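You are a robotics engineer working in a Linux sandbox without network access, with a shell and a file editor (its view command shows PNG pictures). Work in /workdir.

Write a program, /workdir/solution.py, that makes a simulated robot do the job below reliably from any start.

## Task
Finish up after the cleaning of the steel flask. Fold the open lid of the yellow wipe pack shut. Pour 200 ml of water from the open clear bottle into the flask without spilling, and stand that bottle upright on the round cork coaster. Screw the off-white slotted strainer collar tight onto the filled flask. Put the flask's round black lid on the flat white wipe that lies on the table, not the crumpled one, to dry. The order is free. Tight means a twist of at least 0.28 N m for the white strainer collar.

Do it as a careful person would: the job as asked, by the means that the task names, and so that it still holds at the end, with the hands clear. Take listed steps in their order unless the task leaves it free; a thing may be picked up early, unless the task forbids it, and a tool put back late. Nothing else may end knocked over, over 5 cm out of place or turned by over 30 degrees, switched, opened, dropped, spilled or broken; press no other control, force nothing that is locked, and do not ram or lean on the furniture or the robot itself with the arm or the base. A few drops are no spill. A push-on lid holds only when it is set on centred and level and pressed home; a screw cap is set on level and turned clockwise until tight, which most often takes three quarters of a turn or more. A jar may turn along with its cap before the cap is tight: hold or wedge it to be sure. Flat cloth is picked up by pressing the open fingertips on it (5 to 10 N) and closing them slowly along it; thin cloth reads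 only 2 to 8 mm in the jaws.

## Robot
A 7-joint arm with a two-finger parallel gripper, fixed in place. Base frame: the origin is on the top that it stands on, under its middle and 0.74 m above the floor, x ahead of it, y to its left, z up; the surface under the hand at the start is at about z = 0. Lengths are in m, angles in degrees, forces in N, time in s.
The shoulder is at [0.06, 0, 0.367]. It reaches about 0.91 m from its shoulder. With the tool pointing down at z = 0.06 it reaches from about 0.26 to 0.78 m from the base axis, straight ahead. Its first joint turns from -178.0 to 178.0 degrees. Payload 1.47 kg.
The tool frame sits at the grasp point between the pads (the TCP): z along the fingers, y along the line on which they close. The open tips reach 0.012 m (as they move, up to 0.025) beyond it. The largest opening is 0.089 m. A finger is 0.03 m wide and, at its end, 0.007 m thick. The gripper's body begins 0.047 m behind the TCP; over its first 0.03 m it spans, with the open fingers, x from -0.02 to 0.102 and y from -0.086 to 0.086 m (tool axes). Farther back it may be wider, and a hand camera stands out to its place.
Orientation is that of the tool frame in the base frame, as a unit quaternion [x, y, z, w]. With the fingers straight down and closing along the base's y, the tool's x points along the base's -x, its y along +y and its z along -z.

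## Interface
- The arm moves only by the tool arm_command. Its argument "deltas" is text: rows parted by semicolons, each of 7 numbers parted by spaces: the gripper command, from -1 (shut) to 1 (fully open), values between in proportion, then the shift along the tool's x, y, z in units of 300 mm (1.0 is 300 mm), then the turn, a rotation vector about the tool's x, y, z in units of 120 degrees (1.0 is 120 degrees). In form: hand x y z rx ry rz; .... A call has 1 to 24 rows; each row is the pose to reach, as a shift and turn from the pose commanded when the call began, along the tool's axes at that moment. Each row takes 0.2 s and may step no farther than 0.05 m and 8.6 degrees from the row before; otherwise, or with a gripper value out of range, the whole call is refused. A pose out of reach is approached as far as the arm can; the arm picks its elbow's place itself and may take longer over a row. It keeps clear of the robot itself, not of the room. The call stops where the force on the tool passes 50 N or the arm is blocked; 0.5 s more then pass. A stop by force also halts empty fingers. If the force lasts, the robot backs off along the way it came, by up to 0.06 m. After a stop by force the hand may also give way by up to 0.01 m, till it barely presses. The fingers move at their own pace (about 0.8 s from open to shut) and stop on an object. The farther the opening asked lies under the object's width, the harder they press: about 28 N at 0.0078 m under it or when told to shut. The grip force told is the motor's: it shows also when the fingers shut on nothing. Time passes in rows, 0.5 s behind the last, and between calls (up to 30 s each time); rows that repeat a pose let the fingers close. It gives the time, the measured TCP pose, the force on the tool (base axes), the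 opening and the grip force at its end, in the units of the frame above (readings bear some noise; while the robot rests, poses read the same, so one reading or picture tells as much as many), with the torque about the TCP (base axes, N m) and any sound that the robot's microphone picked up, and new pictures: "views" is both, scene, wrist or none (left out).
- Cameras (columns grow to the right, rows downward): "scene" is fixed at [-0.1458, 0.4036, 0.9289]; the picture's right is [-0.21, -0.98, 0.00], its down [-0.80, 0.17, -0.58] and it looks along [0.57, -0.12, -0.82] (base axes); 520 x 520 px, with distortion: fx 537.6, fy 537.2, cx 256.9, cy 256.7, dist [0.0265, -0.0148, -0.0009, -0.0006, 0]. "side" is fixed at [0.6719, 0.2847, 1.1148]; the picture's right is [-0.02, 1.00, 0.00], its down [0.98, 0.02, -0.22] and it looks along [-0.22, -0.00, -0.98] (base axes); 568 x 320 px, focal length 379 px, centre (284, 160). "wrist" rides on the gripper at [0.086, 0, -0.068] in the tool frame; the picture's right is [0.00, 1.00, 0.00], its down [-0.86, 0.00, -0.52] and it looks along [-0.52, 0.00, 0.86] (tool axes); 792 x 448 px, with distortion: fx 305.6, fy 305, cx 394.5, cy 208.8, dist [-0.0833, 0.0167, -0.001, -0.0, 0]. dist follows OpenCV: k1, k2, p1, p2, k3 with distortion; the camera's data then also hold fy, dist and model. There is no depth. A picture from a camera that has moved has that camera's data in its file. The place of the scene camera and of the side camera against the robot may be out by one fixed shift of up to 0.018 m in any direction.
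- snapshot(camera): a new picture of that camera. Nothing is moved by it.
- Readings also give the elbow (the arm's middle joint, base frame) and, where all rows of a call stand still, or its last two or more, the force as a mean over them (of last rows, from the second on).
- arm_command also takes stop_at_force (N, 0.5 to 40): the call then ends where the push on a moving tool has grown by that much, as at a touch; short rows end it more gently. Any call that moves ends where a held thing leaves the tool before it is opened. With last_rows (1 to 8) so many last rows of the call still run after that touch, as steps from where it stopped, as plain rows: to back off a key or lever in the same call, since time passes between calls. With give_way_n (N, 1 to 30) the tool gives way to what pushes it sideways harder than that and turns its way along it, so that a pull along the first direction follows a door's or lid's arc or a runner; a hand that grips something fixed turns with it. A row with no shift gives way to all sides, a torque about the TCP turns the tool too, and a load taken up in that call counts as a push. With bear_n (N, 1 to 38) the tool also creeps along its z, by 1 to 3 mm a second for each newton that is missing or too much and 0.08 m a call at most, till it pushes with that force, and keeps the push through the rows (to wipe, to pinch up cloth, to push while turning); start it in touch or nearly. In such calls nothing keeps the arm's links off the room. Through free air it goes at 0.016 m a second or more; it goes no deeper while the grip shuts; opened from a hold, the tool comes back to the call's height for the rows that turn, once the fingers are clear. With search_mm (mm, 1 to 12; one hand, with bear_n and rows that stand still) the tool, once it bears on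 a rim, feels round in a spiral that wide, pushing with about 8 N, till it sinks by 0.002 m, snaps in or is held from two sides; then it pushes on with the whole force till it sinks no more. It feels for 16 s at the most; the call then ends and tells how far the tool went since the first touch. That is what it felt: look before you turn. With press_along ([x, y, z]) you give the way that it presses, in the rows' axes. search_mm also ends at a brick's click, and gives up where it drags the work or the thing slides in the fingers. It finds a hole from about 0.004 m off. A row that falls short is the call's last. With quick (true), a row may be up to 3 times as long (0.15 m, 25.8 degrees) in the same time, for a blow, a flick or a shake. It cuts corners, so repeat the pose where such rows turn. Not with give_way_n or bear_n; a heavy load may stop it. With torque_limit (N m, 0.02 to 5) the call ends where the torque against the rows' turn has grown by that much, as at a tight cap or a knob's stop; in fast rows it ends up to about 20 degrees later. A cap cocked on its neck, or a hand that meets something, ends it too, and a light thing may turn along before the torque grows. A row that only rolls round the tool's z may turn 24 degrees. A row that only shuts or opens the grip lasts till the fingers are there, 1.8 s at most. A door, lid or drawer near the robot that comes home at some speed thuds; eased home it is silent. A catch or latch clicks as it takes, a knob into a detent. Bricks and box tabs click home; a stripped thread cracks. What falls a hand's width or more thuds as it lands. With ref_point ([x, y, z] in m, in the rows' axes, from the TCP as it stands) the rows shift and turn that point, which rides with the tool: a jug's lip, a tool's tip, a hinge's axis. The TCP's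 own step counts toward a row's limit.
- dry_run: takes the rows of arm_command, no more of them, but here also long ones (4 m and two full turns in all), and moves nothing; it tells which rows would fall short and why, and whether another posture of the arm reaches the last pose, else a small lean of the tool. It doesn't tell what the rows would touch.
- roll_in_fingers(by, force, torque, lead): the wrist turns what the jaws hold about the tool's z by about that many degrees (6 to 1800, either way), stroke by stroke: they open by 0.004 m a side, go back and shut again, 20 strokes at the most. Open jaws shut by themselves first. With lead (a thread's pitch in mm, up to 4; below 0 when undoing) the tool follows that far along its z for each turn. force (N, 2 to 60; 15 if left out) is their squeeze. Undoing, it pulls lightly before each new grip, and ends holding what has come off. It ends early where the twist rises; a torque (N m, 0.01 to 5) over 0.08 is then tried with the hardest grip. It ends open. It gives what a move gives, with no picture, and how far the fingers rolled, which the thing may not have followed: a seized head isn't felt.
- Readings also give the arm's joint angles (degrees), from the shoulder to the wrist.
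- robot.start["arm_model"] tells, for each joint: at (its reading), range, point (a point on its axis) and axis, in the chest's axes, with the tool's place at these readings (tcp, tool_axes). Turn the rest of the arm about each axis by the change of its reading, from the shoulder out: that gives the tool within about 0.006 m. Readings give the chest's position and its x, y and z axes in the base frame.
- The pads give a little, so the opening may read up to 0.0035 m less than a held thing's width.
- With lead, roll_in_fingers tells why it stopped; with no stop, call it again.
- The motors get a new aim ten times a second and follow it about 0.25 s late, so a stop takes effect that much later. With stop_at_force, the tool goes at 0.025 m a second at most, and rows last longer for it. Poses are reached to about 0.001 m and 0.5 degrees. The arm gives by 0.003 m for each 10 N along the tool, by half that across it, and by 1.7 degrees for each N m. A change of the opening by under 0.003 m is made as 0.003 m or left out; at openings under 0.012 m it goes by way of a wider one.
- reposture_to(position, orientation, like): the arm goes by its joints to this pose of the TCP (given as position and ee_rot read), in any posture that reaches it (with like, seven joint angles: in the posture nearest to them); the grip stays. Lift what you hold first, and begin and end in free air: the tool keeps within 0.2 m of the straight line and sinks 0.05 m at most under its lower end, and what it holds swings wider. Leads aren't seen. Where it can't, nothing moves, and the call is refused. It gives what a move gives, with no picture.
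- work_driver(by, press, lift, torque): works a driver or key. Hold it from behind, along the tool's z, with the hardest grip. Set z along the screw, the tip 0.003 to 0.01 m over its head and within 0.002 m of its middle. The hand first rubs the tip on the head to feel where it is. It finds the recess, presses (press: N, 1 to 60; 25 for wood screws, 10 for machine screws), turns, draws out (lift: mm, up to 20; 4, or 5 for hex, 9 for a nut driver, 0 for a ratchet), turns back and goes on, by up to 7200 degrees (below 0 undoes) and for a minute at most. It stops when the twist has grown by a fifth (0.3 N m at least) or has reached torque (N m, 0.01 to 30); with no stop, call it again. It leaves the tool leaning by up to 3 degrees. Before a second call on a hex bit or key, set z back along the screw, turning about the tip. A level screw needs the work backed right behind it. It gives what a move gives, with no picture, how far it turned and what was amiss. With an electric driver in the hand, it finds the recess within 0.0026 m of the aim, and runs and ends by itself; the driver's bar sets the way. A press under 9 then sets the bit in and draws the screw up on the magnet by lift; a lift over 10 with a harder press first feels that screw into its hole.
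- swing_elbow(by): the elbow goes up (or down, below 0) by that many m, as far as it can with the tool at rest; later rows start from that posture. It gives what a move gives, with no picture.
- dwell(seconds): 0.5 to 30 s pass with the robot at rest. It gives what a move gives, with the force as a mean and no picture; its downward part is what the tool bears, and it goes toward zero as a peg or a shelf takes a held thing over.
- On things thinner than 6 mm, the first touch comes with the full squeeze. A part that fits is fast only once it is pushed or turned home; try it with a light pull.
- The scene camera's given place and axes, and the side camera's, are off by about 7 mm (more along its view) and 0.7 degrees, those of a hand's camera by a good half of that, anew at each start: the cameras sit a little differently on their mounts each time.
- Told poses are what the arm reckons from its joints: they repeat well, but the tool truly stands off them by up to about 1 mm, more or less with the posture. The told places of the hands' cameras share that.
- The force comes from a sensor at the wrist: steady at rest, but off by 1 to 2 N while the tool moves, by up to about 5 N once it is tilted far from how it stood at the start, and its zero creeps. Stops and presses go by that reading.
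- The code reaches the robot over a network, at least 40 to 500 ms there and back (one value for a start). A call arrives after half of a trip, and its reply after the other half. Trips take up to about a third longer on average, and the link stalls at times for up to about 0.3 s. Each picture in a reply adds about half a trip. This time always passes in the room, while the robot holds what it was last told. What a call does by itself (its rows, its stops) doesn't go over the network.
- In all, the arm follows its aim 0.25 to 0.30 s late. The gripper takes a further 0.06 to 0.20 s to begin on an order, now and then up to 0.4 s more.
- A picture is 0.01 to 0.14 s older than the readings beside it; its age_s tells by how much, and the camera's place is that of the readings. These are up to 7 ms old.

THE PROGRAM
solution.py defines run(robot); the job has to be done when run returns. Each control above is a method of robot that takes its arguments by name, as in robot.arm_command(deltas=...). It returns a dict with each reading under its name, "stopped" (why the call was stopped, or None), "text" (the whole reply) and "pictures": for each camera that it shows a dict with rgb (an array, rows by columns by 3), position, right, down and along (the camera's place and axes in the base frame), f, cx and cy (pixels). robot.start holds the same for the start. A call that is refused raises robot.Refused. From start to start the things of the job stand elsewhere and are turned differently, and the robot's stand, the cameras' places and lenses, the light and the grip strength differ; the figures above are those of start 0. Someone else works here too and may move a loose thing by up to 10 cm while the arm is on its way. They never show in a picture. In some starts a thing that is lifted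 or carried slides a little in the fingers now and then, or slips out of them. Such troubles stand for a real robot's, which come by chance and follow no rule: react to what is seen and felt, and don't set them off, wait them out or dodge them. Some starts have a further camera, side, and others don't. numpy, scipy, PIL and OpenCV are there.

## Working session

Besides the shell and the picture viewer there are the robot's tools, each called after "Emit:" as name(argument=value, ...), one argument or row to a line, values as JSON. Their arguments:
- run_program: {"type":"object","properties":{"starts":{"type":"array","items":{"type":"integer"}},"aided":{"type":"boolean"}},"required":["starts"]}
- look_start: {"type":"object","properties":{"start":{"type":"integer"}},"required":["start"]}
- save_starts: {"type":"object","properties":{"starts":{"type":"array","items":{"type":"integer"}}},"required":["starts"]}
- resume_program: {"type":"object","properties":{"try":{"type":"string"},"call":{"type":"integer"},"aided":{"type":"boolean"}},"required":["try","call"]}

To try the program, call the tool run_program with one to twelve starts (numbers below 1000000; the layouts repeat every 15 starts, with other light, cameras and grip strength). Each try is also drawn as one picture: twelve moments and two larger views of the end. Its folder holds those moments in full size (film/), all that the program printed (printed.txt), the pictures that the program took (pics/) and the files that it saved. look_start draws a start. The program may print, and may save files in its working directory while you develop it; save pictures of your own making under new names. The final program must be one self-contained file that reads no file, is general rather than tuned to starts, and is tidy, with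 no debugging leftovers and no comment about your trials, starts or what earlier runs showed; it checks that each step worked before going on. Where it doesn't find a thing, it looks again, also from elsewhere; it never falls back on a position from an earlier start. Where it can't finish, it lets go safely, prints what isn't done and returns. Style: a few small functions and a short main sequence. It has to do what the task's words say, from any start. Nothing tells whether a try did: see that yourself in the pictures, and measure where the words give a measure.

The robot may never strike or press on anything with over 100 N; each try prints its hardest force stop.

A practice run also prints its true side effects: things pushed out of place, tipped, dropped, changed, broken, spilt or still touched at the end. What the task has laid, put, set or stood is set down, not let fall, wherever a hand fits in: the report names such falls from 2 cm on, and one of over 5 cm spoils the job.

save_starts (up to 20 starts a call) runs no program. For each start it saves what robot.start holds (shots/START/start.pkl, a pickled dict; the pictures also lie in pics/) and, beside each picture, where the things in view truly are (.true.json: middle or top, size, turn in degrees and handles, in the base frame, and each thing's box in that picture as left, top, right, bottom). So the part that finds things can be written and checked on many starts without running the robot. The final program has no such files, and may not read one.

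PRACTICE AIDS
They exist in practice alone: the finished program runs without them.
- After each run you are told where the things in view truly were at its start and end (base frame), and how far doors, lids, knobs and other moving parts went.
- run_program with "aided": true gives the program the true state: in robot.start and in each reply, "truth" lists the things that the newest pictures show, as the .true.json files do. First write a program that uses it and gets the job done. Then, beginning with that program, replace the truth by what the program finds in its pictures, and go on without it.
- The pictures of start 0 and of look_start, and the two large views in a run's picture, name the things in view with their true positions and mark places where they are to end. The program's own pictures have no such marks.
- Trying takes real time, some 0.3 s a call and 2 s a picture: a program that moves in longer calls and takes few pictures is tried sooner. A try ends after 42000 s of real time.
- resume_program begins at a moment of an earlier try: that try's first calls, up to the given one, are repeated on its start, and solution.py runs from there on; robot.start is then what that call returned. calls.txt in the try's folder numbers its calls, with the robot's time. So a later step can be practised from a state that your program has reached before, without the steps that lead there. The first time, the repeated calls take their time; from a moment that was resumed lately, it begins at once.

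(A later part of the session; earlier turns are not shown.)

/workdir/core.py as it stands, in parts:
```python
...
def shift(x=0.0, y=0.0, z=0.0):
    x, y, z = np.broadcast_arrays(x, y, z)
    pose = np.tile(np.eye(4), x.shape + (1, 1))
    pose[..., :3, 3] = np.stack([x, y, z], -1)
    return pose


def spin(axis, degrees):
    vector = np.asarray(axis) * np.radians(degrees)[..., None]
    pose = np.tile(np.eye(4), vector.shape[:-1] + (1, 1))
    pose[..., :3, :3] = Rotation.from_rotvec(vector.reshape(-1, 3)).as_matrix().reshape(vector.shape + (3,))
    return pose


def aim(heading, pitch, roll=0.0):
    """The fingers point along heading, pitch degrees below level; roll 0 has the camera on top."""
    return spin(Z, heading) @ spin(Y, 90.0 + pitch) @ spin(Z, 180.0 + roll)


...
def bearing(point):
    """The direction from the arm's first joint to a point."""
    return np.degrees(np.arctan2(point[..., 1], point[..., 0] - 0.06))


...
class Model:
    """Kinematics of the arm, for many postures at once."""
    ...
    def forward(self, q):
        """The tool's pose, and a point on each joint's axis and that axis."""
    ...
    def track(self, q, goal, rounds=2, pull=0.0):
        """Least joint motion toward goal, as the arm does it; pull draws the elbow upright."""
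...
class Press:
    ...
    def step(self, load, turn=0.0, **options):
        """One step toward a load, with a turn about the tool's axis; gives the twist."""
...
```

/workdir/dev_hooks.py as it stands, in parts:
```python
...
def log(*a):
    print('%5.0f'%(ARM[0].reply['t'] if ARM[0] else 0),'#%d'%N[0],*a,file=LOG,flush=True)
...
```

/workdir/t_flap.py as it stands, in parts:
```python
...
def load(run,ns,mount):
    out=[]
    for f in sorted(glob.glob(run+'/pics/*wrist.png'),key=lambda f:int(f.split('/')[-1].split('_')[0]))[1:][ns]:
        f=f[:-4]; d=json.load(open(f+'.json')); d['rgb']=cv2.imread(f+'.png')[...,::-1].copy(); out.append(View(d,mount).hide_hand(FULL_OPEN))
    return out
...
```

```bash
cd /workdir && cat p4_see.py p5_find.py
```

```text
from p3_arm import *
# ---------------------------------------------------------------- pictures

# The hand's camera in the tool frame.
EYE = shift(0.086, 0, -0.068) @ spin(Y, -31.14) @ spin(Z, 90.0)
# Straight pieces of an open finger's outline, in the tool frame.
FINGER_EDGES = np.array([[(0.015, 0.0526, -0.011), (0.015, 0.0526, -0.026)],
                         [(0.015, 0.0482, 0.0098), (0.015, 0.0518, 0.0098)],
                         [(-0.007, 0.0444, 0.0104), (0.009, 0.0444, 0.0104)],
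                         [(-0.0148, 0.0444, -0.021), (-0.0148, 0.0444, 0.003)]])


class View:
    """One picture, with its lens, its camera's pose (x right, y down, z along) and where the sight is clear."""

    def __init__(self, picture, mount=np.eye(4)):
        self.rgb = picture["rgb"]
        axes = np.transpose([picture[axis] for axis in ("right", "down", "along")])
        self.told = shift(*picture["position"])
        self.told[:3, :3] = Rotation.from_matrix(axes).as_matrix()
        self.pose = self.told @ mount
        self.focal = np.array([picture["f"], picture.get("fy", picture["f"])])
        self.middle = np.array([picture["cx"], picture["cy"]])
        self.dist = np.array(picture.get("dist", np.zeros(5)), float)
        self.clear = np.ones(self.rgb.shape[:2], np.float32)

    def pixels(self, points, camera=None):
        local = apply(np.linalg.inv(self.pose if camera is None else camera), points)
        x, y = np.moveaxis(np.clip(local[..., :2] / np.maximum(local[..., 2:], 1e-3), -2, 2), -1, 0)
        k1, k2, p1, p2, k3 = self.dist
        r = x * x + y * y
        bend = 1 + r * (k1 + r * (k2 + r * k3))
        return self.middle + self.focal * np.stack([x * bend + 2 * p1 * x * y + p2 * (r + 2 * x * x),
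                                                    y * bend + 2 * p2 * x * y + p1 * (r + 2 * y * y)], -1)

    def rays(self, pixels):
        """Unit directions through pixels, in the camera's frame."""
        flat = cv2.undistortPointsIter((pixels[:, None] - self.middle) / self.focal, np.eye(3), self.dist, None, None,
                                       (cv2.TERM_CRITERIA_COUNT, 20, 0))[:, 0]
        rays = np.hstack([flat, np.ones((len(flat), 1))])
        return rays / np.linalg.norm(rays, axis=1, keepdims=True)

    def sample(self, points):
        """The colours at a grid of points, and where they are in sight."""
        pixels = self.pixels(points).astype(np.float32)
        colours = cv2.remap(self.rgb, pixels, None, cv2.INTER_CUBIC, borderMode=cv2.BORDER_REPLICATE)
        return colours, cv2.remap(self.clear, pixels, None, cv2.INTER_NEAREST)

    def hide(self, points):
        cv2.fillConvexPoly(self.clear, cv2.convexHull(self.pixels(points).astype(np.int32)), 0)
        return self

    def hide_hand(self, width):
        cuts = [(0.01, finger_tip(width) + 0.004), (0.022, -0.03), (0.055, -0.052)]
        for side in (-1, 1):
            for pair in (cuts[:2], cuts[1:]):
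                corners = [(x, side * (width / 2 + y), z)
                           for out, z in pair for x in (-0.019, 0.019) for y in (-0.004, out)]
                self.hide(apply(self.told @ np.linalg.inv(EYE), np.array(corners)))
        self.clear[-45:] = 0
        return self


def blurred(image, sigma):
    return cv2.GaussianBlur(image, (0, 0), sigma)


def is_table(colours):
    red, green, blue = np.moveaxis(colours.astype(float) + 4, -1, 0)
    return (red > 1.55 * green) & (red > 1.6 * blue)


def is_yellow(colours):
    red, green, blue = np.moveaxis(colours.astype(float) + 4, -1, 0)
    return (1.85 * green > red + blue + 10) & (red > 0.95 * green)


def is_pale(colours):
    return (colours.min(-1) > 85) & (colours.min(-1) > 0.7 * colours.max(-1))


def is_plain_white(colours):
    grey = colours.min(-1).astype(np.float32)
    even = ndimage.minimum_filter(grey, 3) > 0.88 * ndimage.maximum_filter(grey, 3)
    return is_pale(colours) & even


def largest(mask):
    labels, _ = ndimage.label(mask)
    return mask & (labels == np.bincount(labels[mask], minlength=1).argmax())


def grid(frame, half, cell):
    """A square of points in the x-y plane of a frame."""
    steps = np.arange(-round(half / cell), round(half / cell) + 1) * cell
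    x, y = np.meshgrid(steps, steps, indexing="ij")
    return apply(frame, np.stack([x, y, 0 * x], -1))


# ---------------------------------------------------------------- how the hand's camera truly sits

def matches(views):
    """Spots seen in two views, as rows of both views' numbers and both rays."""
    spots = []
    for view in views:
        keys, looks = cv2.SIFT_create(1500, contrastThreshold=0.012, enable_precise_upscale=True).detectAndCompute(
            cv2.cvtColor(view.rgb, cv2.COLOR_RGB2GRAY), view.clear.astype(np.uint8))
        spots.append((view.rays(np.array([key.pt for key in keys])), looks))
    return np.array([(i, j, *spots[i][0][best.queryIdx], *spots[j][0][best.trainIdx])
                     for i, j in combinations(range(len(views)), 2)
                     for best, second in cv2.BFMatcher().knnMatch(spots[i][1], spots[j][1], k=2)
                     if best.distance < 0.75 * second.distance])


def ray_misses(views, pairs, mount):
    """By what angle the two rays of each pair miss each other."""
    first, second = (np.array([view.told for view in views]) @ mount)[pairs[:, :2].T.astype(int)]
    a = np.einsum("nij,nj->ni", first[:, :3, :3], pairs[:, 2:5])
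    b = np.einsum("nij,nj->ni", second[:, :3, :3], pairs[:, 5:])
    base = second[:, :3, 3] - first[:, :3, 3]
    lever = np.hypot(np.linalg.norm(np.cross(base, a), axis=1), np.linalg.norm(np.cross(base, b), axis=1))
    return (base * np.cross(a, b)).sum(1) / (lever + 0.01)


def finger_outline(views):
    """Points on the fingers' edges, the edges' normals in the picture, and the pixels at which they are seen."""
    ends = np.concatenate([FINGER_EDGES, FINGER_EDGES[:, ::-1] * (1, -1, 1)])
    points = np.linspace(ends[:, 0], ends[:, 1], 8, axis=1).reshape(-1, 3)
    along = np.diff(views[0].pixels(ends, EYE), axis=1)[:, 0]
    normals = np.repeat(along[:, ::-1] * (1, -1) / np.linalg.norm(along, axis=1, keepdims=True), 8, 0)
    grey = blurred(np.mean([np.sqrt(view.rgb.max(2), dtype=np.float32) for view in views], 0), 0.8)

    def contrast(pixels):
        outer, inner = (cv2.remap(grey, np.float32(pixels + side * normals), None, cv2.INTER_CUBIC) for side in (1, -1))
        return np.maximum(outer - inner, 0)

    offsets = np.mgrid[-12:12:0.8, -12:12:0.8, -14:14].reshape(3, -1).T / 1000
    rough = views[0].pixels(points + offsets[:, None], EYE)
    fine = rough[np.sqrt(contrast(rough)).sum(1).argmax()] + np.linspace(-3, 3, 61)[:, None, None] * normals
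    return points, normals, fine[contrast(fine).argmax(0), np.arange(len(points))]


def camera_mount(views):
    """The camera's true pose relative to the told one, from the fingers' outline and spots seen in several views."""
    pairs, (points, normals, pixels) = matches(views), finger_outline(views)
    pairs = pairs[np.abs(ray_misses(views, pairs, np.eye(4))) < 0.025]

    def mount_of(x):
        return shift(*x[:3] * 0.004) @ spin(x[3:], 0.4)

    def errors(x):
        off_edge = ((views[0].pixels(points, EYE @ mount_of(x)) - pixels) * normals).sum(1)
        return np.concatenate([off_edge / 0.3, ray_misses(views, pairs, mount_of(x)) / 0.002, x])

    return mount_of(least_squares(errors, least_squares(errors, np.zeros(6), loss="soft_l1").x, loss="cauchy").x)


def table_height(views, middle, highest):
    """The height of the plane in which the views agree best on the table's grain."""
    def agreement(height, cell):
        points, grains = grid(shift(*middle[:2], height), 0.3, cell), []
        for view in views:
            colours, seen = view.sample(points)
            table = blurred(np.float32(is_table(colours)), 1.2)
            grey = np.log(colours[..., 0] + np.float32(10))
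            grains.append(np.tanh(30 * (blurred(grey, 0.8) - blurred(grey, 3))) * seen * table)
        return (np.sum(grains, 0) ** 2).sum() / np.sum(np.square(grains)) - 1

    heights = np.arange(highest - 0.45, highest + 0.03, 0.008)
    for cell, span in ((0.005, 0.01), (0.0025, 0.003), (0.0015, 0.0)):
        best = heights[np.argmax([agreement(height, cell) for height in heights])]
        heights = best + np.linspace(-span, span, 11)
    return best - 0.0015
from p4_see import *
# ---------------------------------------------------------------- finding things

# The circles that each round thing shows, as {height: radii}, in the order in which the things are sought.
CIRCLES = {
    "closed flask": {0.237: (0.0295,), 0.22: (0.0322,)},
    "flask": {0.213: (0.0212, 0.0242), 0.19: (0.0325,)},
    "capped bottle": {0.167: (0.017,)},
    "bottle": {0.179: (0.0158, 0.018), 0.13: (0.0345,)},
    "cup": {0.052: (0.0375, 0.0398)},
    "coaster": {0.005: (0.0502,)},
    "collar": {0.037: (0.0295,), 0.02: (0.0322,)},
    "lid": {0.024: (0.0355,)},
}
# The rings that shape a held thing's outline, as (height, radius); the first two are the edges of its rim.
PROFILES = {
    "bottle": ((0.179, 0.016), (0.179, 0.018), (0.141, 0.0298), (0.135, 0.0316), (0.128, 0.0336), (0.121, 0.0347),
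               (0.11, 0.0347), (0.012, 0.034), (0.004, 0.033), (0.0, 0.0315)),
    "collar": ((0.037, 0.027), (0.037, 0.0287), (0.02, 0.0315), (0.002, 0.0318)),
}
COLOURS = {
    "closed flask": lambda red, green, blue: (green > 0.68 * red) & (red > 75),
    "capped bottle": lambda red, green, blue: blue > red,
    "coaster": lambda red, green, blue: (green > 0.55 * red) & (blue < 0.8 * green),
    "collar": lambda red, green, blue: (green > 0.68 * red) & (red > 75),
    "lid": lambda red, green, blue: (green > 0.68 * red) & (red < 150),
}
# The scores at which an outline is believed: anywhere on the table, and where it was expected.
SURE, STILL_THERE = 0.36, 0.2
# How far a held thing may well move: outward, across the pads, upward, and in degrees about the line between them.
LIKELY_SLIDE = np.array([0.008, 0.0015, 0.007, 4.0])


def overlay(views, frame, half, cell):
    """The views laid over each other in a plane: summed edge directions, summed colours, and how many see each cell."""
    points, edges, colours, count = grid(frame, half, cell), 0, 0, 0
    for view in views:
        colour, seen = view.sample(points)
        blur = np.clip(0.7 * np.linalg.norm(view.pose[:3, 3] - frame[:3, 3]) / view.focal[0] / cell, 0.7, 2.0)
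        smooth = blurred(np.sqrt(colour, dtype=np.float32), blur)
        slope = np.gradient(smooth, axis=0) + 1j * np.gradient(smooth, axis=1)
        strength = np.linalg.norm(slope, axis=-1) + 1e-6
        edges = edges + (slope ** 2).sum(-1) / (strength * (strength + 0.25 / blur)) * seen
        colours, count = colours + colour * seen[..., None], count + seen
    return edges, colours, count


def outline_score(layer, cell, radii, core=(0.0, 0.0), turn=0.0):
    """For each cell, how well edges follow outlines at these distances round a point, or a turned rectangle, there."""
    edges, _, count = layer
    reach, turning = int((max(radii) + np.hypot(*core)) / cell) + 3, np.exp(1j * np.radians(turn))
    offset = (np.arange(-reach, reach + 1)[:, None] + 1j * np.arange(-reach, reach + 1)) * cell / turning
    beyond = offset - np.clip(offset.real, -core[0], core[0]) - 1j * np.clip(offset.imag, -core[1], core[1])
    weight = sum(np.exp(-((np.abs(beyond) - radius) / cell) ** 2 / 0.7) for radius in radii)
    weight /= weight.sum()
    agreed = fftconvolve(edges, weight * np.exp(-2j * np.angle(beyond * turning)), "same").real
    return agreed / (fftconvolve(count, weight, "same") + 0.15)


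def peak(score, frame, cell):
    """The frame moved to a map's highest point, finer than a cell, and the score there."""
    best = np.array(np.unravel_index(score[1:-1, 1:-1].argmax(), np.array(score.shape) - 2)) + 1
    (_, up, _), (left, top, right), (_, down, _) = score[best[0] - 1:best[0] + 2, best[1] - 1:best[1] + 2]
    fine = np.array([down - up, right - left]) / (2 * (2 * top - np.array([down + up, right + left])) + 1e-9)
    return frame @ shift(*(best + np.clip(fine, -1, 1) - np.array(score.shape) // 2) * cell), top


def find_round(views, name, foot, reach, cell, allowed=lambda points: True):
    """The likeliest pose of a round thing within reach of foot, and its score."""
    half, scores = reach + 0.055, []
    for height, radii in CIRCLES[name].items():
        layer = overlay(views, foot @ shift(z=height), half, cell)
        if not scores:
            colours, count = (blurred(part, 0.4 * radii[0] / cell) for part in layer[1:])
        scores.append(outline_score(layer, cell, radii))
    points = grid(foot, half, cell)
    fits = (np.linalg.norm(points - foot[:3, 3], axis=-1) < reach) & allowed(points)
    if name in COLOURS and len(views) > 2:
        fits &= COLOURS[name](*np.moveaxis(colours, -1, 0) / (count + 1e-6))
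    return peak(np.mean(scores, 0) * fits, foot, cell)


def outline_of(view, name, pose):
    """Points on a round thing's silhouette and rim, in its own frame, and the normals of those lines in the picture."""
    rings = apply(spin(Z, np.arange(0, 360, 5.0)), np.array([(radius, 0, height) for height, radius in PROFILES[name]]))
    pixels = view.pixels(apply(pose, rings))
    normals = (np.roll(pixels, 1, 0) - np.roll(pixels, -1, 0))[..., ::-1] * (1, -1)
    shown = np.zeros(rings.shape[:2], bool)
    shown[:, :2] = shown.flat[cv2.convexHull(np.float32(pixels.reshape(-1, 2)), returnPoints=False)] = True
    return rings[shown], normals[shown] / np.linalg.norm(normals[shown], axis=1, keepdims=True)


def find_held(view, name, pose):
    """The pose of a thing that may have slid and swung between the pads, and its score; ever finer random search."""
    def posed(slides):
        grasp_point = shift(z=0.6 * PROFILES[name][0][0])
        return pose @ grasp_point @ shift(*slides[:, :3].T) @ spin(Y, slides[:, 3]) @ np.linalg.inv(grasp_point)

    slides, spread = np.zeros((1, 4)), LIKELY_SLIDE
    for blur in (3.0, 2.5, 2.0, 1.5, 1.2, 1.0, 1.0, 1.0):
        points, normals = outline_of(view, name, posed(slides[:1])[0])
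        slides = np.vstack([slides, np.resize(slides, (4000, 4)) + spread * RNG.normal(size=(4000, 4))])
        pixels = view.pixels(apply(posed(slides), points))
        smooth = blurred(np.sqrt(view.rgb, dtype=np.float32), blur)
        inner, outer = (cv2.remap(smooth, np.float32(pixels + side * normals), None, cv2.INTER_LINEAR,
                                  borderMode=cv2.BORDER_REPLICATE) for side in (blur, -blur))
        contrast = np.linalg.norm(inner - outer, axis=-1)
        scores = (contrast / (contrast + 2.0)).mean(1) - 0.02 * np.linalg.norm(slides / LIKELY_SLIDE, axis=1)
        slides, spread = slides[np.argsort(-scores)[:int(12 * blur)]], spread * 0.6
    return posed(slides[:1])[0], scores.max()


def find_pack(views, near, reach, turns):
    """The pose of the wipe pack, from its outline and the outline of the plate on top, and its score."""
    cell, half = 0.0015, reach + 0.13
    body, plate = (overlay(views, near @ shift(z=height), half, cell) for height in (0.02, HINGE_HEIGHT))
    within = np.linalg.norm(grid(np.eye(4), half, cell), axis=-1) < reach
    found = []
    for turn in turns:
        score = (outline_score(body, cell, [0.008], (0.0525, 0.0985), turn)
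                 + outline_score(plate, cell, [0.012], (0.017, 0.0375), turn)
                 + outline_score(plate, cell, [0.008], (0.008, 0.0175), turn)) / 3
        pose, score = peak(score * within, near, cell)
        found.append((pose @ spin(Z, turn), score))
    return max(found, key=lambda each: each[1])


def flap_pose(pack, angle):
    """A frame on the flap's hinge, with x along the flap when that is open by angle."""
    return pack @ shift(-HINGE_BACK, 0, HINGE_HEIGHT) @ spin(Y, -angle)


def find_flap(views, packs):
    """Of the pack's possible poses the one with x the way in which its flap shuts, and how far that is open."""
    def score(pose, angle):
        layer = overlay(views, flap_pose(pose, angle) @ shift(0.028), 0.055, 0.001)
        return outline_score(layer, 0.001, [0.012], (0.016, 0.0355))[53:58, 53:58].max()

    return max(product(packs, range(70, 155, 5)), key=lambda each: score(*each))


def share_seen(views, points, test):
    """At each point, the share of the views that see it in which its colour passes a test."""
    samples = [view.sample(points) for view in views]
    return sum(test(colours) * seen for colours, seen in samples) / np.maximum(1, sum(seen for _, seen in samples))


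def hull(mask):
    corners = cv2.convexHull(np.argwhere(mask)[:, ::-1].astype(np.int32))
    return cv2.fillConvexPoly(np.zeros(mask.shape, np.uint8), corners, 1) > 0


def seek_pack(world, views):
    yellow = blurred(share_seen(views, world.cells(0.03), is_yellow) * (world.to_rim > 0), 14)
    near = shift(*world.cells()[np.unravel_index(yellow.argmax(), MAP_SIZE)])
    rough, _ = find_pack(views, near, 0.09, np.arange(0, 180, 3.0))
    pack, score = find_pack(views, rough, 0.006, np.arange(-2, 2.1, 0.5))
    if score > SURE:
        packs = [each for each in (pack, pack @ spin(Z, 180.0)) if each[:3, 0] @ world.at.get("pack", each)[:3, 0] > 0]
        pack, world.flap = (packs[0], 0) if world.flap == 0 else find_flap(views, packs)
        world.note("pack", pack)


def seek_round(world, views, name):
    """Look for a round thing where it was thought to be, and then all over the table."""
    def allowed(points):
        free = world.lookup(world.to_rim, points) > 0
        for other in world.seen & set(CIRCLES):
            if {name, other} != {"bottle", "coaster"}:
                free &= np.linalg.norm((points - world.at[other][:3, 3])[..., :2], axis=-1) > 0.05
        return free

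    for near, reach in [(world.at.get(name), 0.012), (shift(*0.9 * world.middle[:2], world.top), 0.65)]:
        if near is not None:
            pose, score = find_round(views, name, near, reach, 0.002, allowed)
            if score > SURE:
                return world.note(name, find_round(views, name, pose, 0.005, 0.0007)[0])


def seek_wipe(world, views):
    """The flat wipe is what shows pale all round the black lid, or else the widest plain white patch on the table."""
    cells = world.cells(0.001)
    if "lid" in world.seen:
        ring = world.around(world["lid"][:3, 3], 0.06) & ~world.around(world["lid"][:3, 3], 0.04)
        pale = cells[ring & (share_seen(views, cells, is_pale) > 0.5)]
        if len(pale) > 0.25 * ring.sum() and np.linalg.norm(pale.mean(0) - world["lid"][:3, 3]) < 0.022:
            return world.note("wipe", shift(*pale.mean(0)))
    white = cv2.medianBlur(share_seen(views, cells, is_plain_white), 5) > 0.55
    depth = ndimage.distance_transform_edt(white & (world.to_rim > 0) & (world.from_base > 0.22)) * CELL
    if depth.max() > 0.043:
        patches, _ = ndimage.label(depth > 0.016)
        core = patches == patches.flat[depth.argmax()]
        world.note("wipe", shift(*cells[core].mean(0)))
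        world.wipe = ndimage.distance_transform_edt(~core) * CELL < 0.04


def keep_within(world, area):
    """The arm is to stay over this area and round its own base, as there may be walls beyond."""
    world.to_edge = ndimage.distance_transform_edt(hull(area | (world.from_base < 0.3))) * CELL


def seek_table(world, views):
    table = hull(largest(ndimage.binary_opening(share_seen(views, world.cells(), is_table) > 0.6, iterations=3)))
    world.to_rim = ndimage.distance_transform_edt(table) * CELL
    keep_within(world, table | ("wipe" in world.at and world.around(world.at["wipe"][:3, 3], 0.13)))


def seek_clutter(world, views):
    """Whatever else hides the table is taken for something low that lies there."""
    hidden = (world.to_rim > 0) & (share_seen(views, world.cells(), is_table) == 0)
    clutter = ndimage.binary_opening(hidden) & ~world.wipe
    for name in world.seen & set(CIRCLES):
        clutter &= ~world.around(world[name][:3, 3], 0.065 if name == "coaster" else 0.05)
    if "pack" in world.seen:
        clutter &= (np.abs(apply(np.linalg.inv(world.at["pack"]), world.cells())[..., :2]) > (0.075, 0.122)).any(-1)
    world.clutter_height, world.to_clutter = 0.035, ndimage.distance_transform_edt(~clutter) * CELL


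def seek_all(world, views):
    """Find the table's top and the things that are not seen yet; each is masked out of the views once it is found."""
    seek_table(world, views)
    if "pack" not in world.seen:
        seek_pack(world, views)
    for name in CIRCLES:
        if name not in world.seen and world.may_show(name):
            seek_round(world, views, name)
        if name in world.seen and name not in ("coaster", "lid"):
            for view in views:
                view.hide(apply(world.at[name], skin(name)))
    seek_table(world, views)
    if "wipe" not in world.seen:
        seek_wipe(world, views)
    seek_clutter(world, views)
    if len(world.seen) > 2:
        world.middle = np.mean([world.at[name][:3, 3] for name in world.seen], 0)


def first_guess(scene, top):
    """Roughly where the things are: between the middle of the scene camera's picture and the yellow on the table."""
    yellow, table = blurred(np.float32(is_yellow(scene.rgb)), 10), blurred(np.float32(is_table(scene.rgb)), 35)
    pixel = (cv2.minMaxLoc(yellow * table)[3] + scene.middle) / 2
    ray = scene.pose[:3, :3] @ scene.rays(pixel[None])[0]
    return scene.pose[:3, 3] + ray * (top - scene.pose[2, 3]) / ray[2]
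```

```bash
cd /workdir && for s in 92 96 100; do echo == $s; grep -E "press (42|0)" runs/031_start$s/log.txt | tail -32 | cut -c1-110; done
```

```text
== 92
  912 #551    press 0.0 0 j7 135 [0.6005, -0.1407, 0.4638] F [-0.   0.3  0.1] Tz 0.00 
  920 #556    press 42.0 0 j7 3 [0.5992, -0.1398, 0.4564] F [ 1.2 -0.8 10.2] Tz 0.01 
  922 #557    press 42.0 0 j7 3 [0.5986, -0.1399, 0.4563] F [ 2.2 -0.1 20.6] Tz -0.01 
  923 #558    press 42.0 0 j7 3 [0.598, -0.1397, 0.4564] F [ 3.6 -0.8 30. ] Tz -0.01 
  925 #559    press 42.0 0 j7 3 [0.5975, -0.1395, 0.4565] F [ 4.1 -1.2 39.9] Tz 0.00 
  926 #560    press 42.0 0 j7 3 [0.5981, -0.1397, 0.4563] F [ 4.8 -1.3 41. ] Tz 0.00 
  928 #561    press 42.0 0 j7 3 [0.5984, -0.1399, 0.4563] F [ 5.  -1.4 42.5] Tz 0.00 
  929 #562    press 42.0 0 j7 3 [0.5997, -0.1403, 0.4562] F [ 5.2 -1.7 42. ] Tz 0.01 
  931 #563    press 42.0 0 j7 3 [0.6003, -0.1405, 0.4559] F [ 5.  -1.6 42.2] Tz 0.01 
  932 #564    press 42.0 0 j7 3 [0.6004, -0.1405, 0.4558] F [ 2.3 -1.1 42.6] Tz 0.00 
  934 #565    press 42.0 0 j7 3 [0.6004, -0.1405, 0.4558] F [ 2.5 -1.  41.3] Tz 0.00 
  935 #566    press 42.0 2.0 j7 4 [0.6005, -0.1404, 0.4558] F [-3.2  0.8 42.5] Tz 0.19 
  937 #567    press 42.0 0 j7 4 [0.6005, -0.1404, 0.4558] F [ 1.8 -0.9 41.3] Tz 0.21 
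  938 #568    press 42.0 2.0 j7 6 [0.6005, -0.1405, 0.4558] F [ 0.4 -0.8 42.5] Tz 0.28 
  940 #569    press 42.0 2.0 j7 8 [0.6007, -0.1404, 0.4558] F [-0.8  0.3 42.7] Tz 0.27 
  941 #570    press 42.0 2.0 j7 10 [0.6008, -0.1403, 0.4558] F [-2.1  1.  41.2] Tz 0.30 
  943 #571    press 42.0 2.0 j7 12 [0.6006, -0.1407, 0.4558] F [ 3.  -1.4 42.4] Tz 0.28 
  944 #572    press 42.0 0 j7 12 [0.6007, -0.1407, 0.4558] F [-1.5 -0.4 41.3] Tz 0.26 
  946 #573    press 42.0 2.0 j7 14 [0.6005, -0.1412, 0.4559] F [ 2.8 -1.7 42.7] Tz 0.29 
  947 #574    press 42.0 0 j7 14 [0.6004, -0.1412, 0.4559] F [-3.4  0.2 41.4] Tz 0.21 
  949 #575    press 42.0 0 j7 14 [0.6004, -0.1412, 0.4559] F [ 0.2 -1.  42.6] Tz 0.19 
  950 #576    press 42.0 2.0 j7 16 [0.6004, -0.1415, 0.4559] F [-0.6 -0.6 41.6] Tz 0.34 
  952 #577    press 42.0 2.0 j7 18 [0.6002, -0.1417, 0.4558] F [ 2.3 -1.6 42.9] Tz 0.38 
  953 #578    press 42.0 0 j7 18 [0.6002, -0.1417, 0.4558] F [-2.9  0.3 41.6] Tz 0.23 
  955 #579    press 42.0 0 j7 18 [0.6002, -0.1417, 0.4558] F [ 2.7 -1.4 41.7] Tz 0.22 
  956 #580    press 42.0 0 j7 18 [0.6002, -0.1417, 0.4558] F [-0.9  0.  41.8] Tz 0.19 
  958 #581    press 42.0 2.0 j7 20 [0.6003, -0.1415, 0.4558] F [ 0.2 -0.9 42.8] Tz 0.36 
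  959 #582    press 0.0 0 j7 20 [0.6015, -0.1416, 0.4558] F [-3.5  1.4 32.6] Tz 0.07 
  961 #583    press 0.0 0 j7 20 [0.6022, -0.1418, 0.4561] F [-2.3  0.7 22.7] Tz 0.00 
  962 #584    press 0.0 0 j7 20 [0.6039, -0.1422, 0.4565] F [-1.   0.6 14. ] Tz 0.01 
  964 #585    press 0.0 0 j7 20 [0.6056, -0.1427, 0.4566] F [-0.4  0.2  4.4] Tz 0.00 
  965 #586    press 0.0 0 j7 20 [0.6054, -0.1432, 0.4567] F [-0.1  0.1  0.8] Tz 0.01 
== 96
 1002 #587    press 42.0 0 j7 -2 [0.5129, 0.2855, 0.4561] F [ 2.5  2.2 41.2] Tz -0.01 
 1004 #588    press 42.0 0 j7 -2 [0.5134, 0.2861, 0.4561] F [ 2.2  3.  42.4] Tz -0.02 
 1005 #589    press 42.0 0 j7 -2 [0.5144, 0.286, 0.4561] F [ 2.4  2.  49.8] Tz -0.01 STOP
 1007 #590    press 42.0 0 j7 -1 [0.5158, 0.2874, 0.4612] F [0. 0. 0.] Tz -0.01 
 1008 #591    press 42.0 0 j7 -2 [0.5141, 0.2861, 0.4561] F [0.6 0.7 3.5] Tz 0.00 
 1010 #592    press 42.0 0 j7 -1 [0.5132, 0.286, 0.4561] F [ 0.7  1.1 14.1] Tz -0.02 
 1011 #593    press 42.0 0 j7 -1 [0.5116, 0.2861, 0.456] F [ 0.1  1.8 24.7] Tz -0.04 
 1013 #594    press 42.0 2.0 j7 0 [0.5111, 0.2849, 0.4562] F [ 1.9  1.2 34.5] Tz 0.13 
 1014 #595    press 42.0 0 j7 0 [0.5106, 0.2845, 0.4563] F [ 2.   1.3 41.1] Tz 0.10 
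 1016 #596    press 42.0 0 j7 1 [0.5112, 0.2849, 0.4562] F [ 2.8  1.7 42.1] Tz 0.00 
 1017 #597    press 42.0 0 j7 1 [0.5119, 0.2854, 0.4556] F [ 1.7  1.8 42. ] Tz -0.01 
 1019 #598    press 42.0 0 j7 0 [0.5128, 0.285, 0.456] F [ 3.5  1.7 41.9] Tz 0.01 
 1020 #599    press 42.0 0 j7 1 [0.5133, 0.2855, 0.4559] F [ 3.5  1.4 41.6] Tz 0.01 
 1022 #600    press 42.0 0 j7 0 [0.5139, 0.2854, 0.4556] F [ 3.8  1.9 41.8] Tz 0.01 
 1023 #601    press 42.0 0 j7 0 [0.5148, 0.2857, 0.4554] F [ 4.2  1.2 42.1] Tz 0.02 
 1025 #602    press 42.0 0 j7 1 [0.5148, 0.2856, 0.4554] F [ 0.4 -1.4 42.2] Tz 0.03 
 1026 #603    press 42.0 2.0 j7 2 [0.5149, 0.2858, 0.4554] F [ 1.  -0.8 42.4] Tz 0.24 
 1028 #604    press 42.0 2.0 j7 4 [0.5149, 0.286, 0.4554] F [ 2.1  1.1 42.1] Tz 0.29 
 1029 #605    press 42.0 2.0 j7 6 [0.515, 0.2861, 0.4554] F [ 2.   0.8 42.1] Tz 0.32 
 1031 #606    press 42.0 2.0 j7 8 [0.515, 0.2864, 0.4555] F [-1.3 -1.2 40.9] Tz 0.32 
 1032 #607    press 42.0 2.0 j7 10 [0.5149, 0.2864, 0.4555] F [ 1.7  0.5 42.2] Tz 0.34 
 1034 #608    press 42.0 2.0 j7 12 [0.5148, 0.2865, 0.4555] F [ 1.3  0.6 42.2] Tz 0.37 
 1036 #609    press 42.0 2.0 j7 14 [0.5146, 0.2869, 0.4555] F [-2.4 -0.6 42. ] Tz 0.34 
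 1037 #610    press 42.0 2.0 j7 16 [0.5149, 0.2867, 0.4555] F [ 2.5  2.2 42.3] Tz 0.32 
 1038 #611    press 42.0 0 j7 16 [0.5149, 0.2866, 0.4555] F [-2.2 -1.6 42.2] Tz 0.22 
 1040 #612    press 42.0 0 j7 16 [0.5149, 0.2866, 0.4555] F [ 1.6  0.6 42.3] Tz 0.22 
 1042 #613    press 42.0 2.0 j7 18 [0.5149, 0.2867, 0.4555] F [-0.9 -0.5 41. ] Tz 0.40 
 1043 #614    press 0.0 0 j7 18 [0.515, 0.2871, 0.4556] F [-4.2 -1.2 31.5] Tz 0.08 
 1044 #615    press 0.0 0 j7 18 [0.5162, 0.288, 0.4562] F [-2.1 -0.1 21.2] Tz 0.03 
 1046 #616    press 0.0 0 j7 18 [0.5181, 0.2885, 0.4564] F [-1.  -0.  11.5] Tz 0.01 
 1048 #617    press 0.0 0 j7 18 [0.5186, 0.2891, 0.4566] F [-0.7  0.1  2.9] Tz 0.00 
 1049 #618    press 0.0 0 j7 18 [0.5194, 0.2893, 0.4569] F [-0.6 -0.2  0.7] Tz 0.00 
== 100
  938 #536    press 0.0 0 j7 136 [0.5058, 0.3399, 0.4593] F [-1.2 -0.7  7.7] Tz 0.03 
  939 #537    press 0.0 0 j7 136 [0.5068, 0.3405, 0.4597] F [-0.5 -0.4  2.3] Tz 0.01 
  941 #538    press 0.0 0 j7 136 [0.5068, 0.3405, 0.4597] F [-0.4 -0.4  0.7] Tz 0.00 
  988 #562    press 0.0 0 j7 138 [0.5059, 0.34, 0.4567] F [ 0.3 -2.4  9.4] Tz 0.01 
  989 #563    press 0.0 0 j7 138 [0.506, 0.3419, 0.4573] F [ 0.2 -0.8  1.3] Tz -0.01 
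 1022 #582    press 42.0 0 j7 -4 [0.5055, 0.3421, 0.4571] F [ 1.7  2.  10.6] Tz -0.01 
 1023 #583    press 42.0 0 j7 -4 [0.5046, 0.342, 0.4571] F [ 2.6  3.4 20.2] Tz -0.03 
 1025 #584    press 42.0 0 j7 -4 [0.5045, 0.3424, 0.4569] F [ 3.3  4.3 29.8] Tz -0.05 
 1027 #585    press 42.0 0 j7 -4 [0.5039, 0.3423, 0.4566] F [ 3.7  4.5 39.4] Tz -0.04 
 1028 #586    press 42.0 0 j7 -5 [0.5041, 0.3425, 0.4566] F [ 4.1  4.3 41.1] Tz 0.00 
 1030 #587    press 42.0 0 j7 -5 [0.5049, 0.3431, 0.4565] F [ 5.5  5.2 42.7] Tz 0.00 
 1031 #588    press 42.0 0 j7 -5 [0.5059, 0.3436, 0.4564] F [ 5.   4.9 41.4] Tz 0.00 
 1033 #589    press 42.0 0 j7 -5 [0.5067, 0.3442, 0.4561] F [ 4.3  4.  42.9] Tz 0.03 
 1034 #590    press 42.0 0 j7 -5 [0.5067, 0.3443, 0.4561] F [ 1.1  1.6 41.9] Tz 0.01 
 1036 #591    press 42.0 2.0 j7 -3 [0.507, 0.3442, 0.4561] F [ 2.4  2.  42. ] Tz 0.26 
 1038 #592    press 42.0 0 j7 -3 [0.507, 0.3442, 0.4561] F [-0.8 -2.1 41.8] Tz 0.23 
 1039 #593    press 42.0 2.0 j7 -1 [0.5072, 0.3441, 0.4561] F [ 1.8 -0.3 41.5] Tz 0.30 
 1041 #594    press 42.0 2.0 j7 0 [0.5074, 0.3438, 0.4562] F [ 3.6  1.2 42. ] Tz 0.34 
 1042 #595    press 42.0 0 j7 1 [0.5074, 0.3438, 0.4562] F [-2.  -2.5 41.7] Tz 0.20 
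 1044 #596    press 42.0 0 j7 1 [0.5074, 0.3438, 0.4562] F [ 1.8  1.8 41.8] Tz 0.24 
 1046 #597    press 42.0 0 j7 1 [0.5075, 0.3439, 0.4562] F [-1.6 -1.1 43.2] Tz 0.22 
 1047 #598    press 42.0 2.0 j7 3 [0.5075, 0.3439, 0.4562] F [-2.8 -2.  41.7] Tz 0.22 
 1049 #599    press 42.0 0 j7 3 [0.5075, 0.3439, 0.4562] F [ 1.8  1.8 41.7] Tz 0.26 
 1050 #600    press 42.0 0 j7 3 [0.5075, 0.3439, 0.4562] F [ 1.7  1.7 41.7] Tz 0.24 
 1052 #601    press 42.0 2.0 j7 4 [0.5078, 0.3439, 0.4562] F [-0.7 -0.9 41.9] Tz 0.34 
 1053 #602    press 42.0 2.0 j7 6 [0.5077, 0.3437, 0.4561] F [ 0.9  0.1 42.5] Tz 0.38 
 1055 #603    press 42.0 2.0 j7 8 [0.5079, 0.3436, 0.4561] F [ 2.3  0.2 41.7] Tz 0.41 
 1056 #604    press 0.0 0 j7 9 [0.5089, 0.3443, 0.4562] F [-2.2 -1.6 32.2] Tz 0.08 
 1058 #605    press 0.0 0 j7 9 [0.5103, 0.3453, 0.4565] F [-2.1 -0.9 22.9] Tz 0.01 
 1060 #606    press 0.0 0 j7 9 [0.5115, 0.3461, 0.4566] F [-1.  -0.3 12.9] Tz 0.01 
 1061 #607    press 0.0 0 j7 9 [0.513, 0.3466, 0.4566] F [-0.4 -0.3  3.5] Tz 0.01 
 1063 #608    press 0.0 0 j7 9 [0.5119, 0.3471, 0.4567] F [-0.3 -0.4  0.8] Tz -0.01 
```

```bash
cd /workdir && for s in 103 90 93 95 97 99; do echo == $s; grep -E "press (42|0)" runs/031_start$s/log.txt | awk '/press 42/{f=1} f' | (head -7; echo ...; ) | cut -c10-110; grep -E "press 0" runs/031_start$s/log.txt | tail -5 | cut -c10-110;  done; grep -h "plan n" runs/031_start{103,90,93,95,97,99}/log.txt | grep "pitch 90 *q" | cut -c1-140 | awk 'NR%1==0' | tail -30
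```

```text
== 103
0    press 42.0 0 j7 4 [0.5577, 0.2029, 0.1859] F [-2.6 -1.2 11.7] Tz 0.01 
1    press 42.0 0 j7 4 [0.5578, 0.2032, 0.186] F [-4.6 -1.9 23.2] Tz 0.00 
2    press 42.0 0 j7 4 [0.5581, 0.2033, 0.186] F [-4.8 -2.4 34.8] Tz 0.02 
3    press 42.0 0 j7 4 [0.5582, 0.2034, 0.186] F [-3.3 -0.9 40.9] Tz 0.00 
4    press 42.0 0 j7 4 [0.5579, 0.2033, 0.1858] F [-5.6 -2.  43.2] Tz 0.00 
5    press 42.0 0 j7 4 [0.5579, 0.2033, 0.1858] F [-2.7 -2.  40.6] Tz 0.02 
6    press 42.0 0 j7 4 [0.5579, 0.2033, 0.1858] F [-1.6 -0.8 41.5] Tz 0.00 

4    press 0.0 0 j7 13 [0.5573, 0.2031, 0.1858] F [ 1.6  0.6 31.2] Tz 0.23 
5    press 0.0 0 j7 13 [0.5573, 0.203, 0.1858] F [ 4.2  1.8 19. ] Tz 0.06 
6    press 0.0 0 j7 13 [0.5563, 0.2025, 0.1861] F [2.6 1.5 9.9] Tz 0.00 
7    press 0.0 0 j7 13 [0.5544, 0.2018, 0.1869] F [0.6 0.8 2.5] Tz 0.00 
8    press 0.0 0 j7 13 [0.5545, 0.2019, 0.187] F [0.4 0.5 1.1] Tz 0.00 
== 90
6    press 42.0 0 j7 3 [0.5181, 0.1892, 0.1863] F [-3.  -0.4 13.1] Tz -0.01 
7    press 42.0 0 j7 3 [0.5183, 0.1894, 0.1863] F [-4.7 -2.4 25.6] Tz -0.02 
8    press 42.0 0 j7 3 [0.5179, 0.1893, 0.1861] F [-7.2 -2.8 38.2] Tz -0.02 
9    press 42.0 0 j7 3 [0.5177, 0.1892, 0.186] F [-6.2 -2.1 42.1] Tz -0.02 
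0    press 42.0 0 j7 3 [0.5176, 0.1891, 0.186] F [-5.  -1.8 40.5] Tz -0.02 
1    press 42.0 0 j7 3 [0.5178, 0.1892, 0.1861] F [-2.9 -0.4 41. ] Tz -0.03 
2    press 42.0 0 j7 3 [0.5176, 0.1891, 0.186] F [-3.1 -0.7 42.6] Tz -0.03 

1    press 0.0 0 j7 12 [0.5172, 0.1892, 0.1861] F [ 2.3  0.7 30. ] Tz 0.30 
2    press 0.0 0 j7 13 [0.517, 0.189, 0.1862] F [ 3.4  2.1 17.4] Tz 0.10 
3    press 0.0 0 j7 13 [0.516, 0.1887, 0.1867] F [2.2 1.6 8.1] Tz 0.01 
4    press 0.0 0 j7 13 [0.5142, 0.1882, 0.1873] F [1.2 0.3 2.4] Tz -0.02 
5    press 0.0 0 j7 13 [0.5136, 0.188, 0.1882] F [0.7 0.  0.7] Tz -0.02 
== 93
0    press 42.0 0 j7 5 [0.6012, 0.2408, 0.1857] F [-2.4 -1.1 10.7] Tz 0.00 
1    press 42.0 0 j7 5 [0.6014, 0.2409, 0.1857] F [-3.2 -1.4 20.7] Tz 0.01 
2    press 42.0 0 j7 5 [0.6017, 0.241, 0.1857] F [-4.3 -1.9 31.3] Tz 0.01 
3    press 42.0 0 j7 5 [0.6017, 0.241, 0.1856] F [-4.2 -1.6 39.9] Tz 0.01 
4    press 42.0 0 j7 5 [0.6015, 0.2409, 0.1856] F [-4.2 -2.1 42.4] Tz 0.00 
5    press 42.0 0 j7 5 [0.6011, 0.2408, 0.1855] F [-0.6 -1.4 40.4] Tz 0.02 
6    press 42.0 0 j7 5 [0.6011, 0.2408, 0.1854] F [-2.  -0.9 42.2] Tz -0.01 

8    press 0.0 0 j7 18 [0.6004, 0.2405, 0.1855] F [ 1.6  1.  21.3] Tz 0.21 
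9    press 0.0 0 j7 18 [0.5995, 0.2401, 0.1858] F [ 2.9  1.4 11.1] Tz 0.02 
0    press 0.0 0 j7 18 [0.5988, 0.2394, 0.1864] F [1.3 0.4 3.4] Tz 0.00 
1    press 0.0 0 j7 18 [0.5984, 0.2393, 0.1867] F [1.  0.7 2.6] Tz 0.01 
2    press 0.0 0 j7 18 [0.599, 0.2396, 0.1875] F [0.3 0.1 0.3] Tz 0.01 
== 95
8    press 42.0 0 j7 7 [0.5769, 0.2411, 0.1864] F [-1.7 -1.2 11. ] Tz 0.00 
9    press 42.0 0 j7 7 [0.5772, 0.2411, 0.1866] F [-3.7 -1.7 22.3] Tz -0.01 
0    press 42.0 0 j7 7 [0.5775, 0.2413, 0.1866] F [-3.4 -1.4 32.2] Tz -0.02 
1    press 42.0 0 j7 7 [0.5775, 0.2412, 0.1865] F [-4.2 -2.2 41.6] Tz 0.02 
2    press 42.0 0 j7 7 [0.5775, 0.2412, 0.1865] F [-4.1 -2.2 41.7] Tz 0.03 
3    press 42.0 0 j7 7 [0.5772, 0.2411, 0.1864] F [-0.8 -1.  40.4] Tz 0.02 
4    press 42.0 0 j7 7 [0.5771, 0.2411, 0.1864] F [-3.1 -1.5 42.6] Tz 0.02 

3    press 0.0 0 j7 17 [0.5767, 0.241, 0.1863] F [ 1.8  0.9 31.1] Tz 0.34 
4    press 0.0 0 j7 17 [0.5766, 0.2408, 0.1863] F [ 1.5  0.7 21. ] Tz 0.22 
5    press 0.0 0 j7 18 [0.5762, 0.2406, 0.1865] F [ 1.8  1.2 12. ] Tz 0.11 
6    press 0.0 0 j7 18 [0.5749, 0.2398, 0.1873] F [1.  0.6 2.8] Tz 0.01 
7    press 0.0 0 j7 18 [0.5748, 0.2393, 0.1877] F [0.7 1.1 2. ] Tz 0.00 
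== 97
4    press 42.0 0 j7 -3 [0.6048, -0.051, 0.4564] F [ 2.2  0.1 10.1] Tz -0.01 
5    press 42.0 0 j7 -3 [0.6036, -0.0507, 0.4566] F [ 3.8  0.3 20.4] Tz -0.03 
6    press 42.0 0 j7 -3 [0.6034, -0.0506, 0.4566] F [ 4.6  0.5 30.3] Tz -0.02 
7    press 42.0 0 j7 -3 [0.6022, -0.0503, 0.4564] F [ 4.4  0.5 40.2] Tz -0.02 
8    press 42.0 0 j7 -3 [0.6027, -0.0504, 0.4563] F [ 4.9 -0.5 41.2] Tz 0.01 
9    press 42.0 0 j7 -3 [0.6037, -0.0508, 0.4562] F [ 6.2 -0.6 42.9] Tz 0.01 
0    press 42.0 0 j7 -3 [0.6054, -0.0512, 0.4559] F [ 6.4 -0.9 41.4] Tz 0.01 

0    press 0.0 0 j7 11 [0.6074, -0.0526, 0.456] F [-2.8  0.6 33.3] Tz 0.09 
1    press 0.0 0 j7 11 [0.6088, -0.0521, 0.4561] F [-2.1  0.4 22.6] Tz 0.01 
2    press 0.0 0 j7 11 [0.6099, -0.0528, 0.4562] F [-0.9  0.3 13.2] Tz 0.02 
3    press 0.0 0 j7 11 [0.6114, -0.0524, 0.4565] F [-0.5 -0.1  4.1] Tz 0.00 
4    press 0.0 0 j7 11 [0.6115, -0.0526, 0.4567] F [-0.5 -0.   0.5] Tz -0.01 
== 99
8    press 42.0 0 j7 -3 [0.5306, -0.2644, 0.4567] F [ 2.3 -0.2 10.1] Tz -0.02 
9    press 42.0 0 j7 -3 [0.5299, -0.2634, 0.457] F [ 3.6 -0.6 20.9] Tz -0.04 
0    press 42.0 0 j7 -3 [0.5295, -0.2635, 0.4571] F [ 3.9 -1.6 30.7] Tz -0.01 
1    press 42.0 0 j7 -2 [0.5299, -0.2619, 0.4567] F [ 5.3 -0.5 40.5] Tz -0.02 
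2    press 42.0 0 j7 -3 [0.5301, -0.2636, 0.4567] F [ 5.1 -2.4 42.2] Tz 0.00 
3    press 42.0 0 j7 -3 [0.5305, -0.2642, 0.4566] F [ 5.5 -2.5 41.9] Tz 0.01 
4    press 42.0 0 j7 -3 [0.5313, -0.2645, 0.4565] F [ 5.4 -2.2 42. ] Tz 0.01 

3    press 0.0 0 j7 17 [0.5316, -0.2659, 0.4563] F [-2.9  1.3 31.9] Tz 0.13 
4    press 0.0 0 j7 17 [0.5327, -0.2665, 0.4564] F [-1.1  1.2 21.6] Tz 0.06 
5    press 0.0 0 j7 17 [0.5343, -0.2673, 0.4567] F [-1.   0.4 11.5] Tz 0.02 
6    press 0.0 0 j7 17 [0.5351, -0.2678, 0.4568] F [-0.7  0.4  2.9] Tz 0.02 
7    press 0.0 0 j7 17 [0.5358, -0.2674, 0.4571] F [-0.7  0.3  0.5] Tz 0.00 
 1282 #693 plan n 495 cost 0.7 pitch 90  q [ 22.   0.   0. 102.  -0.  76.   9.] real 5287
 1034 #516 plan n 484 cost 0.7 pitch 90  q [ 21.  -5.  -1. 111.  -1.  77. -10.] real 4604
  878 #523 plan n 498 cost 0.6 pitch 90  q [ 12.  26.  -5.  73.   0.  88. -16.] real 4197
  856 #549 plan n 496 cost 0.6 pitch 90  q [23. 10. -2. 92. -1. 87. -7.] real 4487
  938 #553 plan n 422 cost 1.0 pitch 90  q [ -5.  12.   0.  55.   1. 111. -23.] real 4469
  919 #623 plan n 344 cost 0.9 pitch 90  q [-31.  11.  -0.  52.   5. 107. -21.] real 4812
```

```bash
cd /workdir
cat > t_comp.py <<'E'
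import re,pickle,numpy as np
from core import *
np.set_printoptions(suppress=True,precision=3,linewidth=200)
m=Model(pickle.load(open('shots/1/start.pkl','rb')))
rows=[]
for l in open('runs/033_start106/log.txt'):
    g=re.search(r'#(\d+)\s+press (\S+) (\S+) j7 (\S+) \[(.*?)\] F \[(.*?)\] T \[(.*?)\] tilt \[(.*?)\] (STOP)?',l)
    if g: rows.append([float(g[1]),float(g[2]),float(g[3]),float(g[4]),*map(float,g[5].split(',')),*map(float,g[6].split()),*map(float,g[7].split()),*map(float,g[8].split()),bool(g[9])])
r=np.array(rows)
def posture(p):
    goal=(shift(*p)@aim(bearing(np.array(p)),90.0))[None]
    q=np.radians([[bearing(np.array(p)),5,0,70,0,100,0]]); return m.track(q,goal,30,pull=.3)
q=posture([.497,.28,.457]); print(np.degrees(q))
def jac(q):
    pose,pts,ax=m.forward(q); return np.hstack([np.cross(ax[0],pose[0,:3,3]-pts[0]),ax[0]])
J=jac(q); print(J)
A=[];B=[]
for a,b in zip(r[:-1],r[1:]):
    if b[0]!=a[0]+1 or a[-1] or b[-1] or b[2]>0: continue
    F,T=a[7:10],a[10:13]; rise=np.clip((F[2]-b[1])*.0007,-.008,.008)
    out=spin(Z,bearing(a[4:7]))[:3,0]
    cmd=np.r_[.00016*F*(X+Y)+rise*(Z+.25*out), np.radians(.9*T*(X+Y))]
    dt=np.radians(b[13:15]-a[13:15])  # z_tool=(tx,ty,-1): rot = (ty,-tx)
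    meas=np.r_[b[4:7]-a[4:7],dt[1],-dt[0],0]
    W=b[7:13]-a[7:13]
    A.append(W);B.append(meas-cmd)
A=np.array(A);B=np.array(B); print(len(A))
def C(c,J=J): return J.T@np.diag(c)@J
S=np.array([1e3,1e3,1e3,57.3*2,57.3*2,0])
def fit(f,x0,name):
    s=least_squares(lambda x:((A@f(x)-B)*S).ravel(),x0,loss='soft_l1',x_scale=np.abs(x0))
    print(name,s.x,'rms',np.sqrt((((A@f(s.x)-B)*S)**2).mean(0))); return s.x
x=fit(lambda x:C(np.array([x[0],x[1],x[0],x[2],x[3],x[3],x[3]])*1e-3),np.array([1.,1,1,5]),'joint')
x2=fit(lambda x:C(np.array([x[0]]*4+[x[1]]*3)*1e-3),np.array([1.,5]),'two')
x3=fit(lambda x:C(np.array([x[0]]*4+[x[1]]*3)*1e-3)+np.diag([x[2]/2e3,x[2]/2e3,x[2]/1e3,0,0,0]),np.array([1.,5,.3]),'two+lin')
x4=fit(lambda x:C(np.array([x[0]]*7)*1e-3),np.array([1.]),'one')
print('data rms',np.sqrt(((B*S)**2).mean(0)))
for p in ([.497,.28,.457],[.6,-.05,.457],[.557,.203,.186],[.518,.189,.186],[.6,.24,.186]):
    Jp=jac(posture(p)); out=spin(Z,bearing(np.array(p)))[:3,:3]
    for c in (np.array([x[0],x[1],x[0],x[2],x[3],x[3],x[3]]),np.array([x2[0]]*4+[x2[1]]*3)):
        v=C(c*1e-3,Jp)[2]; print(p,'mm/N',out.T@v[:3]*1e3,'deg/N',np.degrees(out.T@v[3:]))
E
python3 t_comp.py
```

```text
[[32.651  8.683  0.    85.065  0.006 86.257 -0.004]]
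[[-0.28   0.437  0.     0.     0.     1.   ]
 [ 0.076  0.049 -0.519 -0.539  0.842  0.   ]
 [-0.269  0.421 -0.     0.127  0.081  0.989]
 [-0.161 -0.103 -0.423 -0.539  0.842 -0.   ]
 [-0.13   0.203  0.     0.84   0.538 -0.065]
 [-0.208 -0.133 -0.076 -0.539  0.842 -0.   ]
 [ 0.    -0.    -0.    -0.    -0.    -1.   ]]
25
joint [0.257 1.662 1.753 0.074] rms [0.301 0.282 0.373 0.373 0.485 0.   ]
two [ 1.695 -0.172] rms [0.348 0.396 0.377 0.366 0.474 0.   ]
two+lin [1.064 0.477 0.287] rms [0.293 0.365 0.371 0.262 0.382 0.   ]
one [1.656] rms [0.359 0.382 0.395 0.39  0.525 0.   ]
data rms [0.477 0.421 4.699 0.419 0.736 0.   ]
[0.497, 0.28, 0.457] mm/N [0.066 0.    0.762] deg/N [-0.    -0.092  0.   ]
[0.497, 0.28, 0.457] mm/N [ 0.055 -0.     0.759] deg/N [-0.    -0.091  0.   ]
[0.6, -0.05, 0.457] mm/N [0.055 0.    0.8  ] deg/N [-0.    -0.094  0.   ]
[0.6, -0.05, 0.457] mm/N [ 0.044 -0.     0.798] deg/N [-0.    -0.093  0.   ]
[0.557, 0.203, 0.186] mm/N [0.446 0.    0.726] deg/N [-0.    -0.089  0.   ]
[0.557, 0.203, 0.186] mm/N [ 0.435 -0.     0.726] deg/N [-0.    -0.088  0.   ]
[0.518, 0.189, 0.186] mm/N [0.436 0.    0.64 ] deg/N [-0.    -0.084  0.   ]
[0.518, 0.189, 0.186] mm/N [ 0.425 -0.     0.639] deg/N [-0.    -0.083  0.   ]
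[0.6, 0.24, 0.186] mm/N [0.455 0.    0.849] deg/N [-0.    -0.096  0.   ]
[0.6, 0.24, 0.186] mm/N [ 0.444 -0.     0.85 ] deg/N [-0.    -0.095  0.   ]
```

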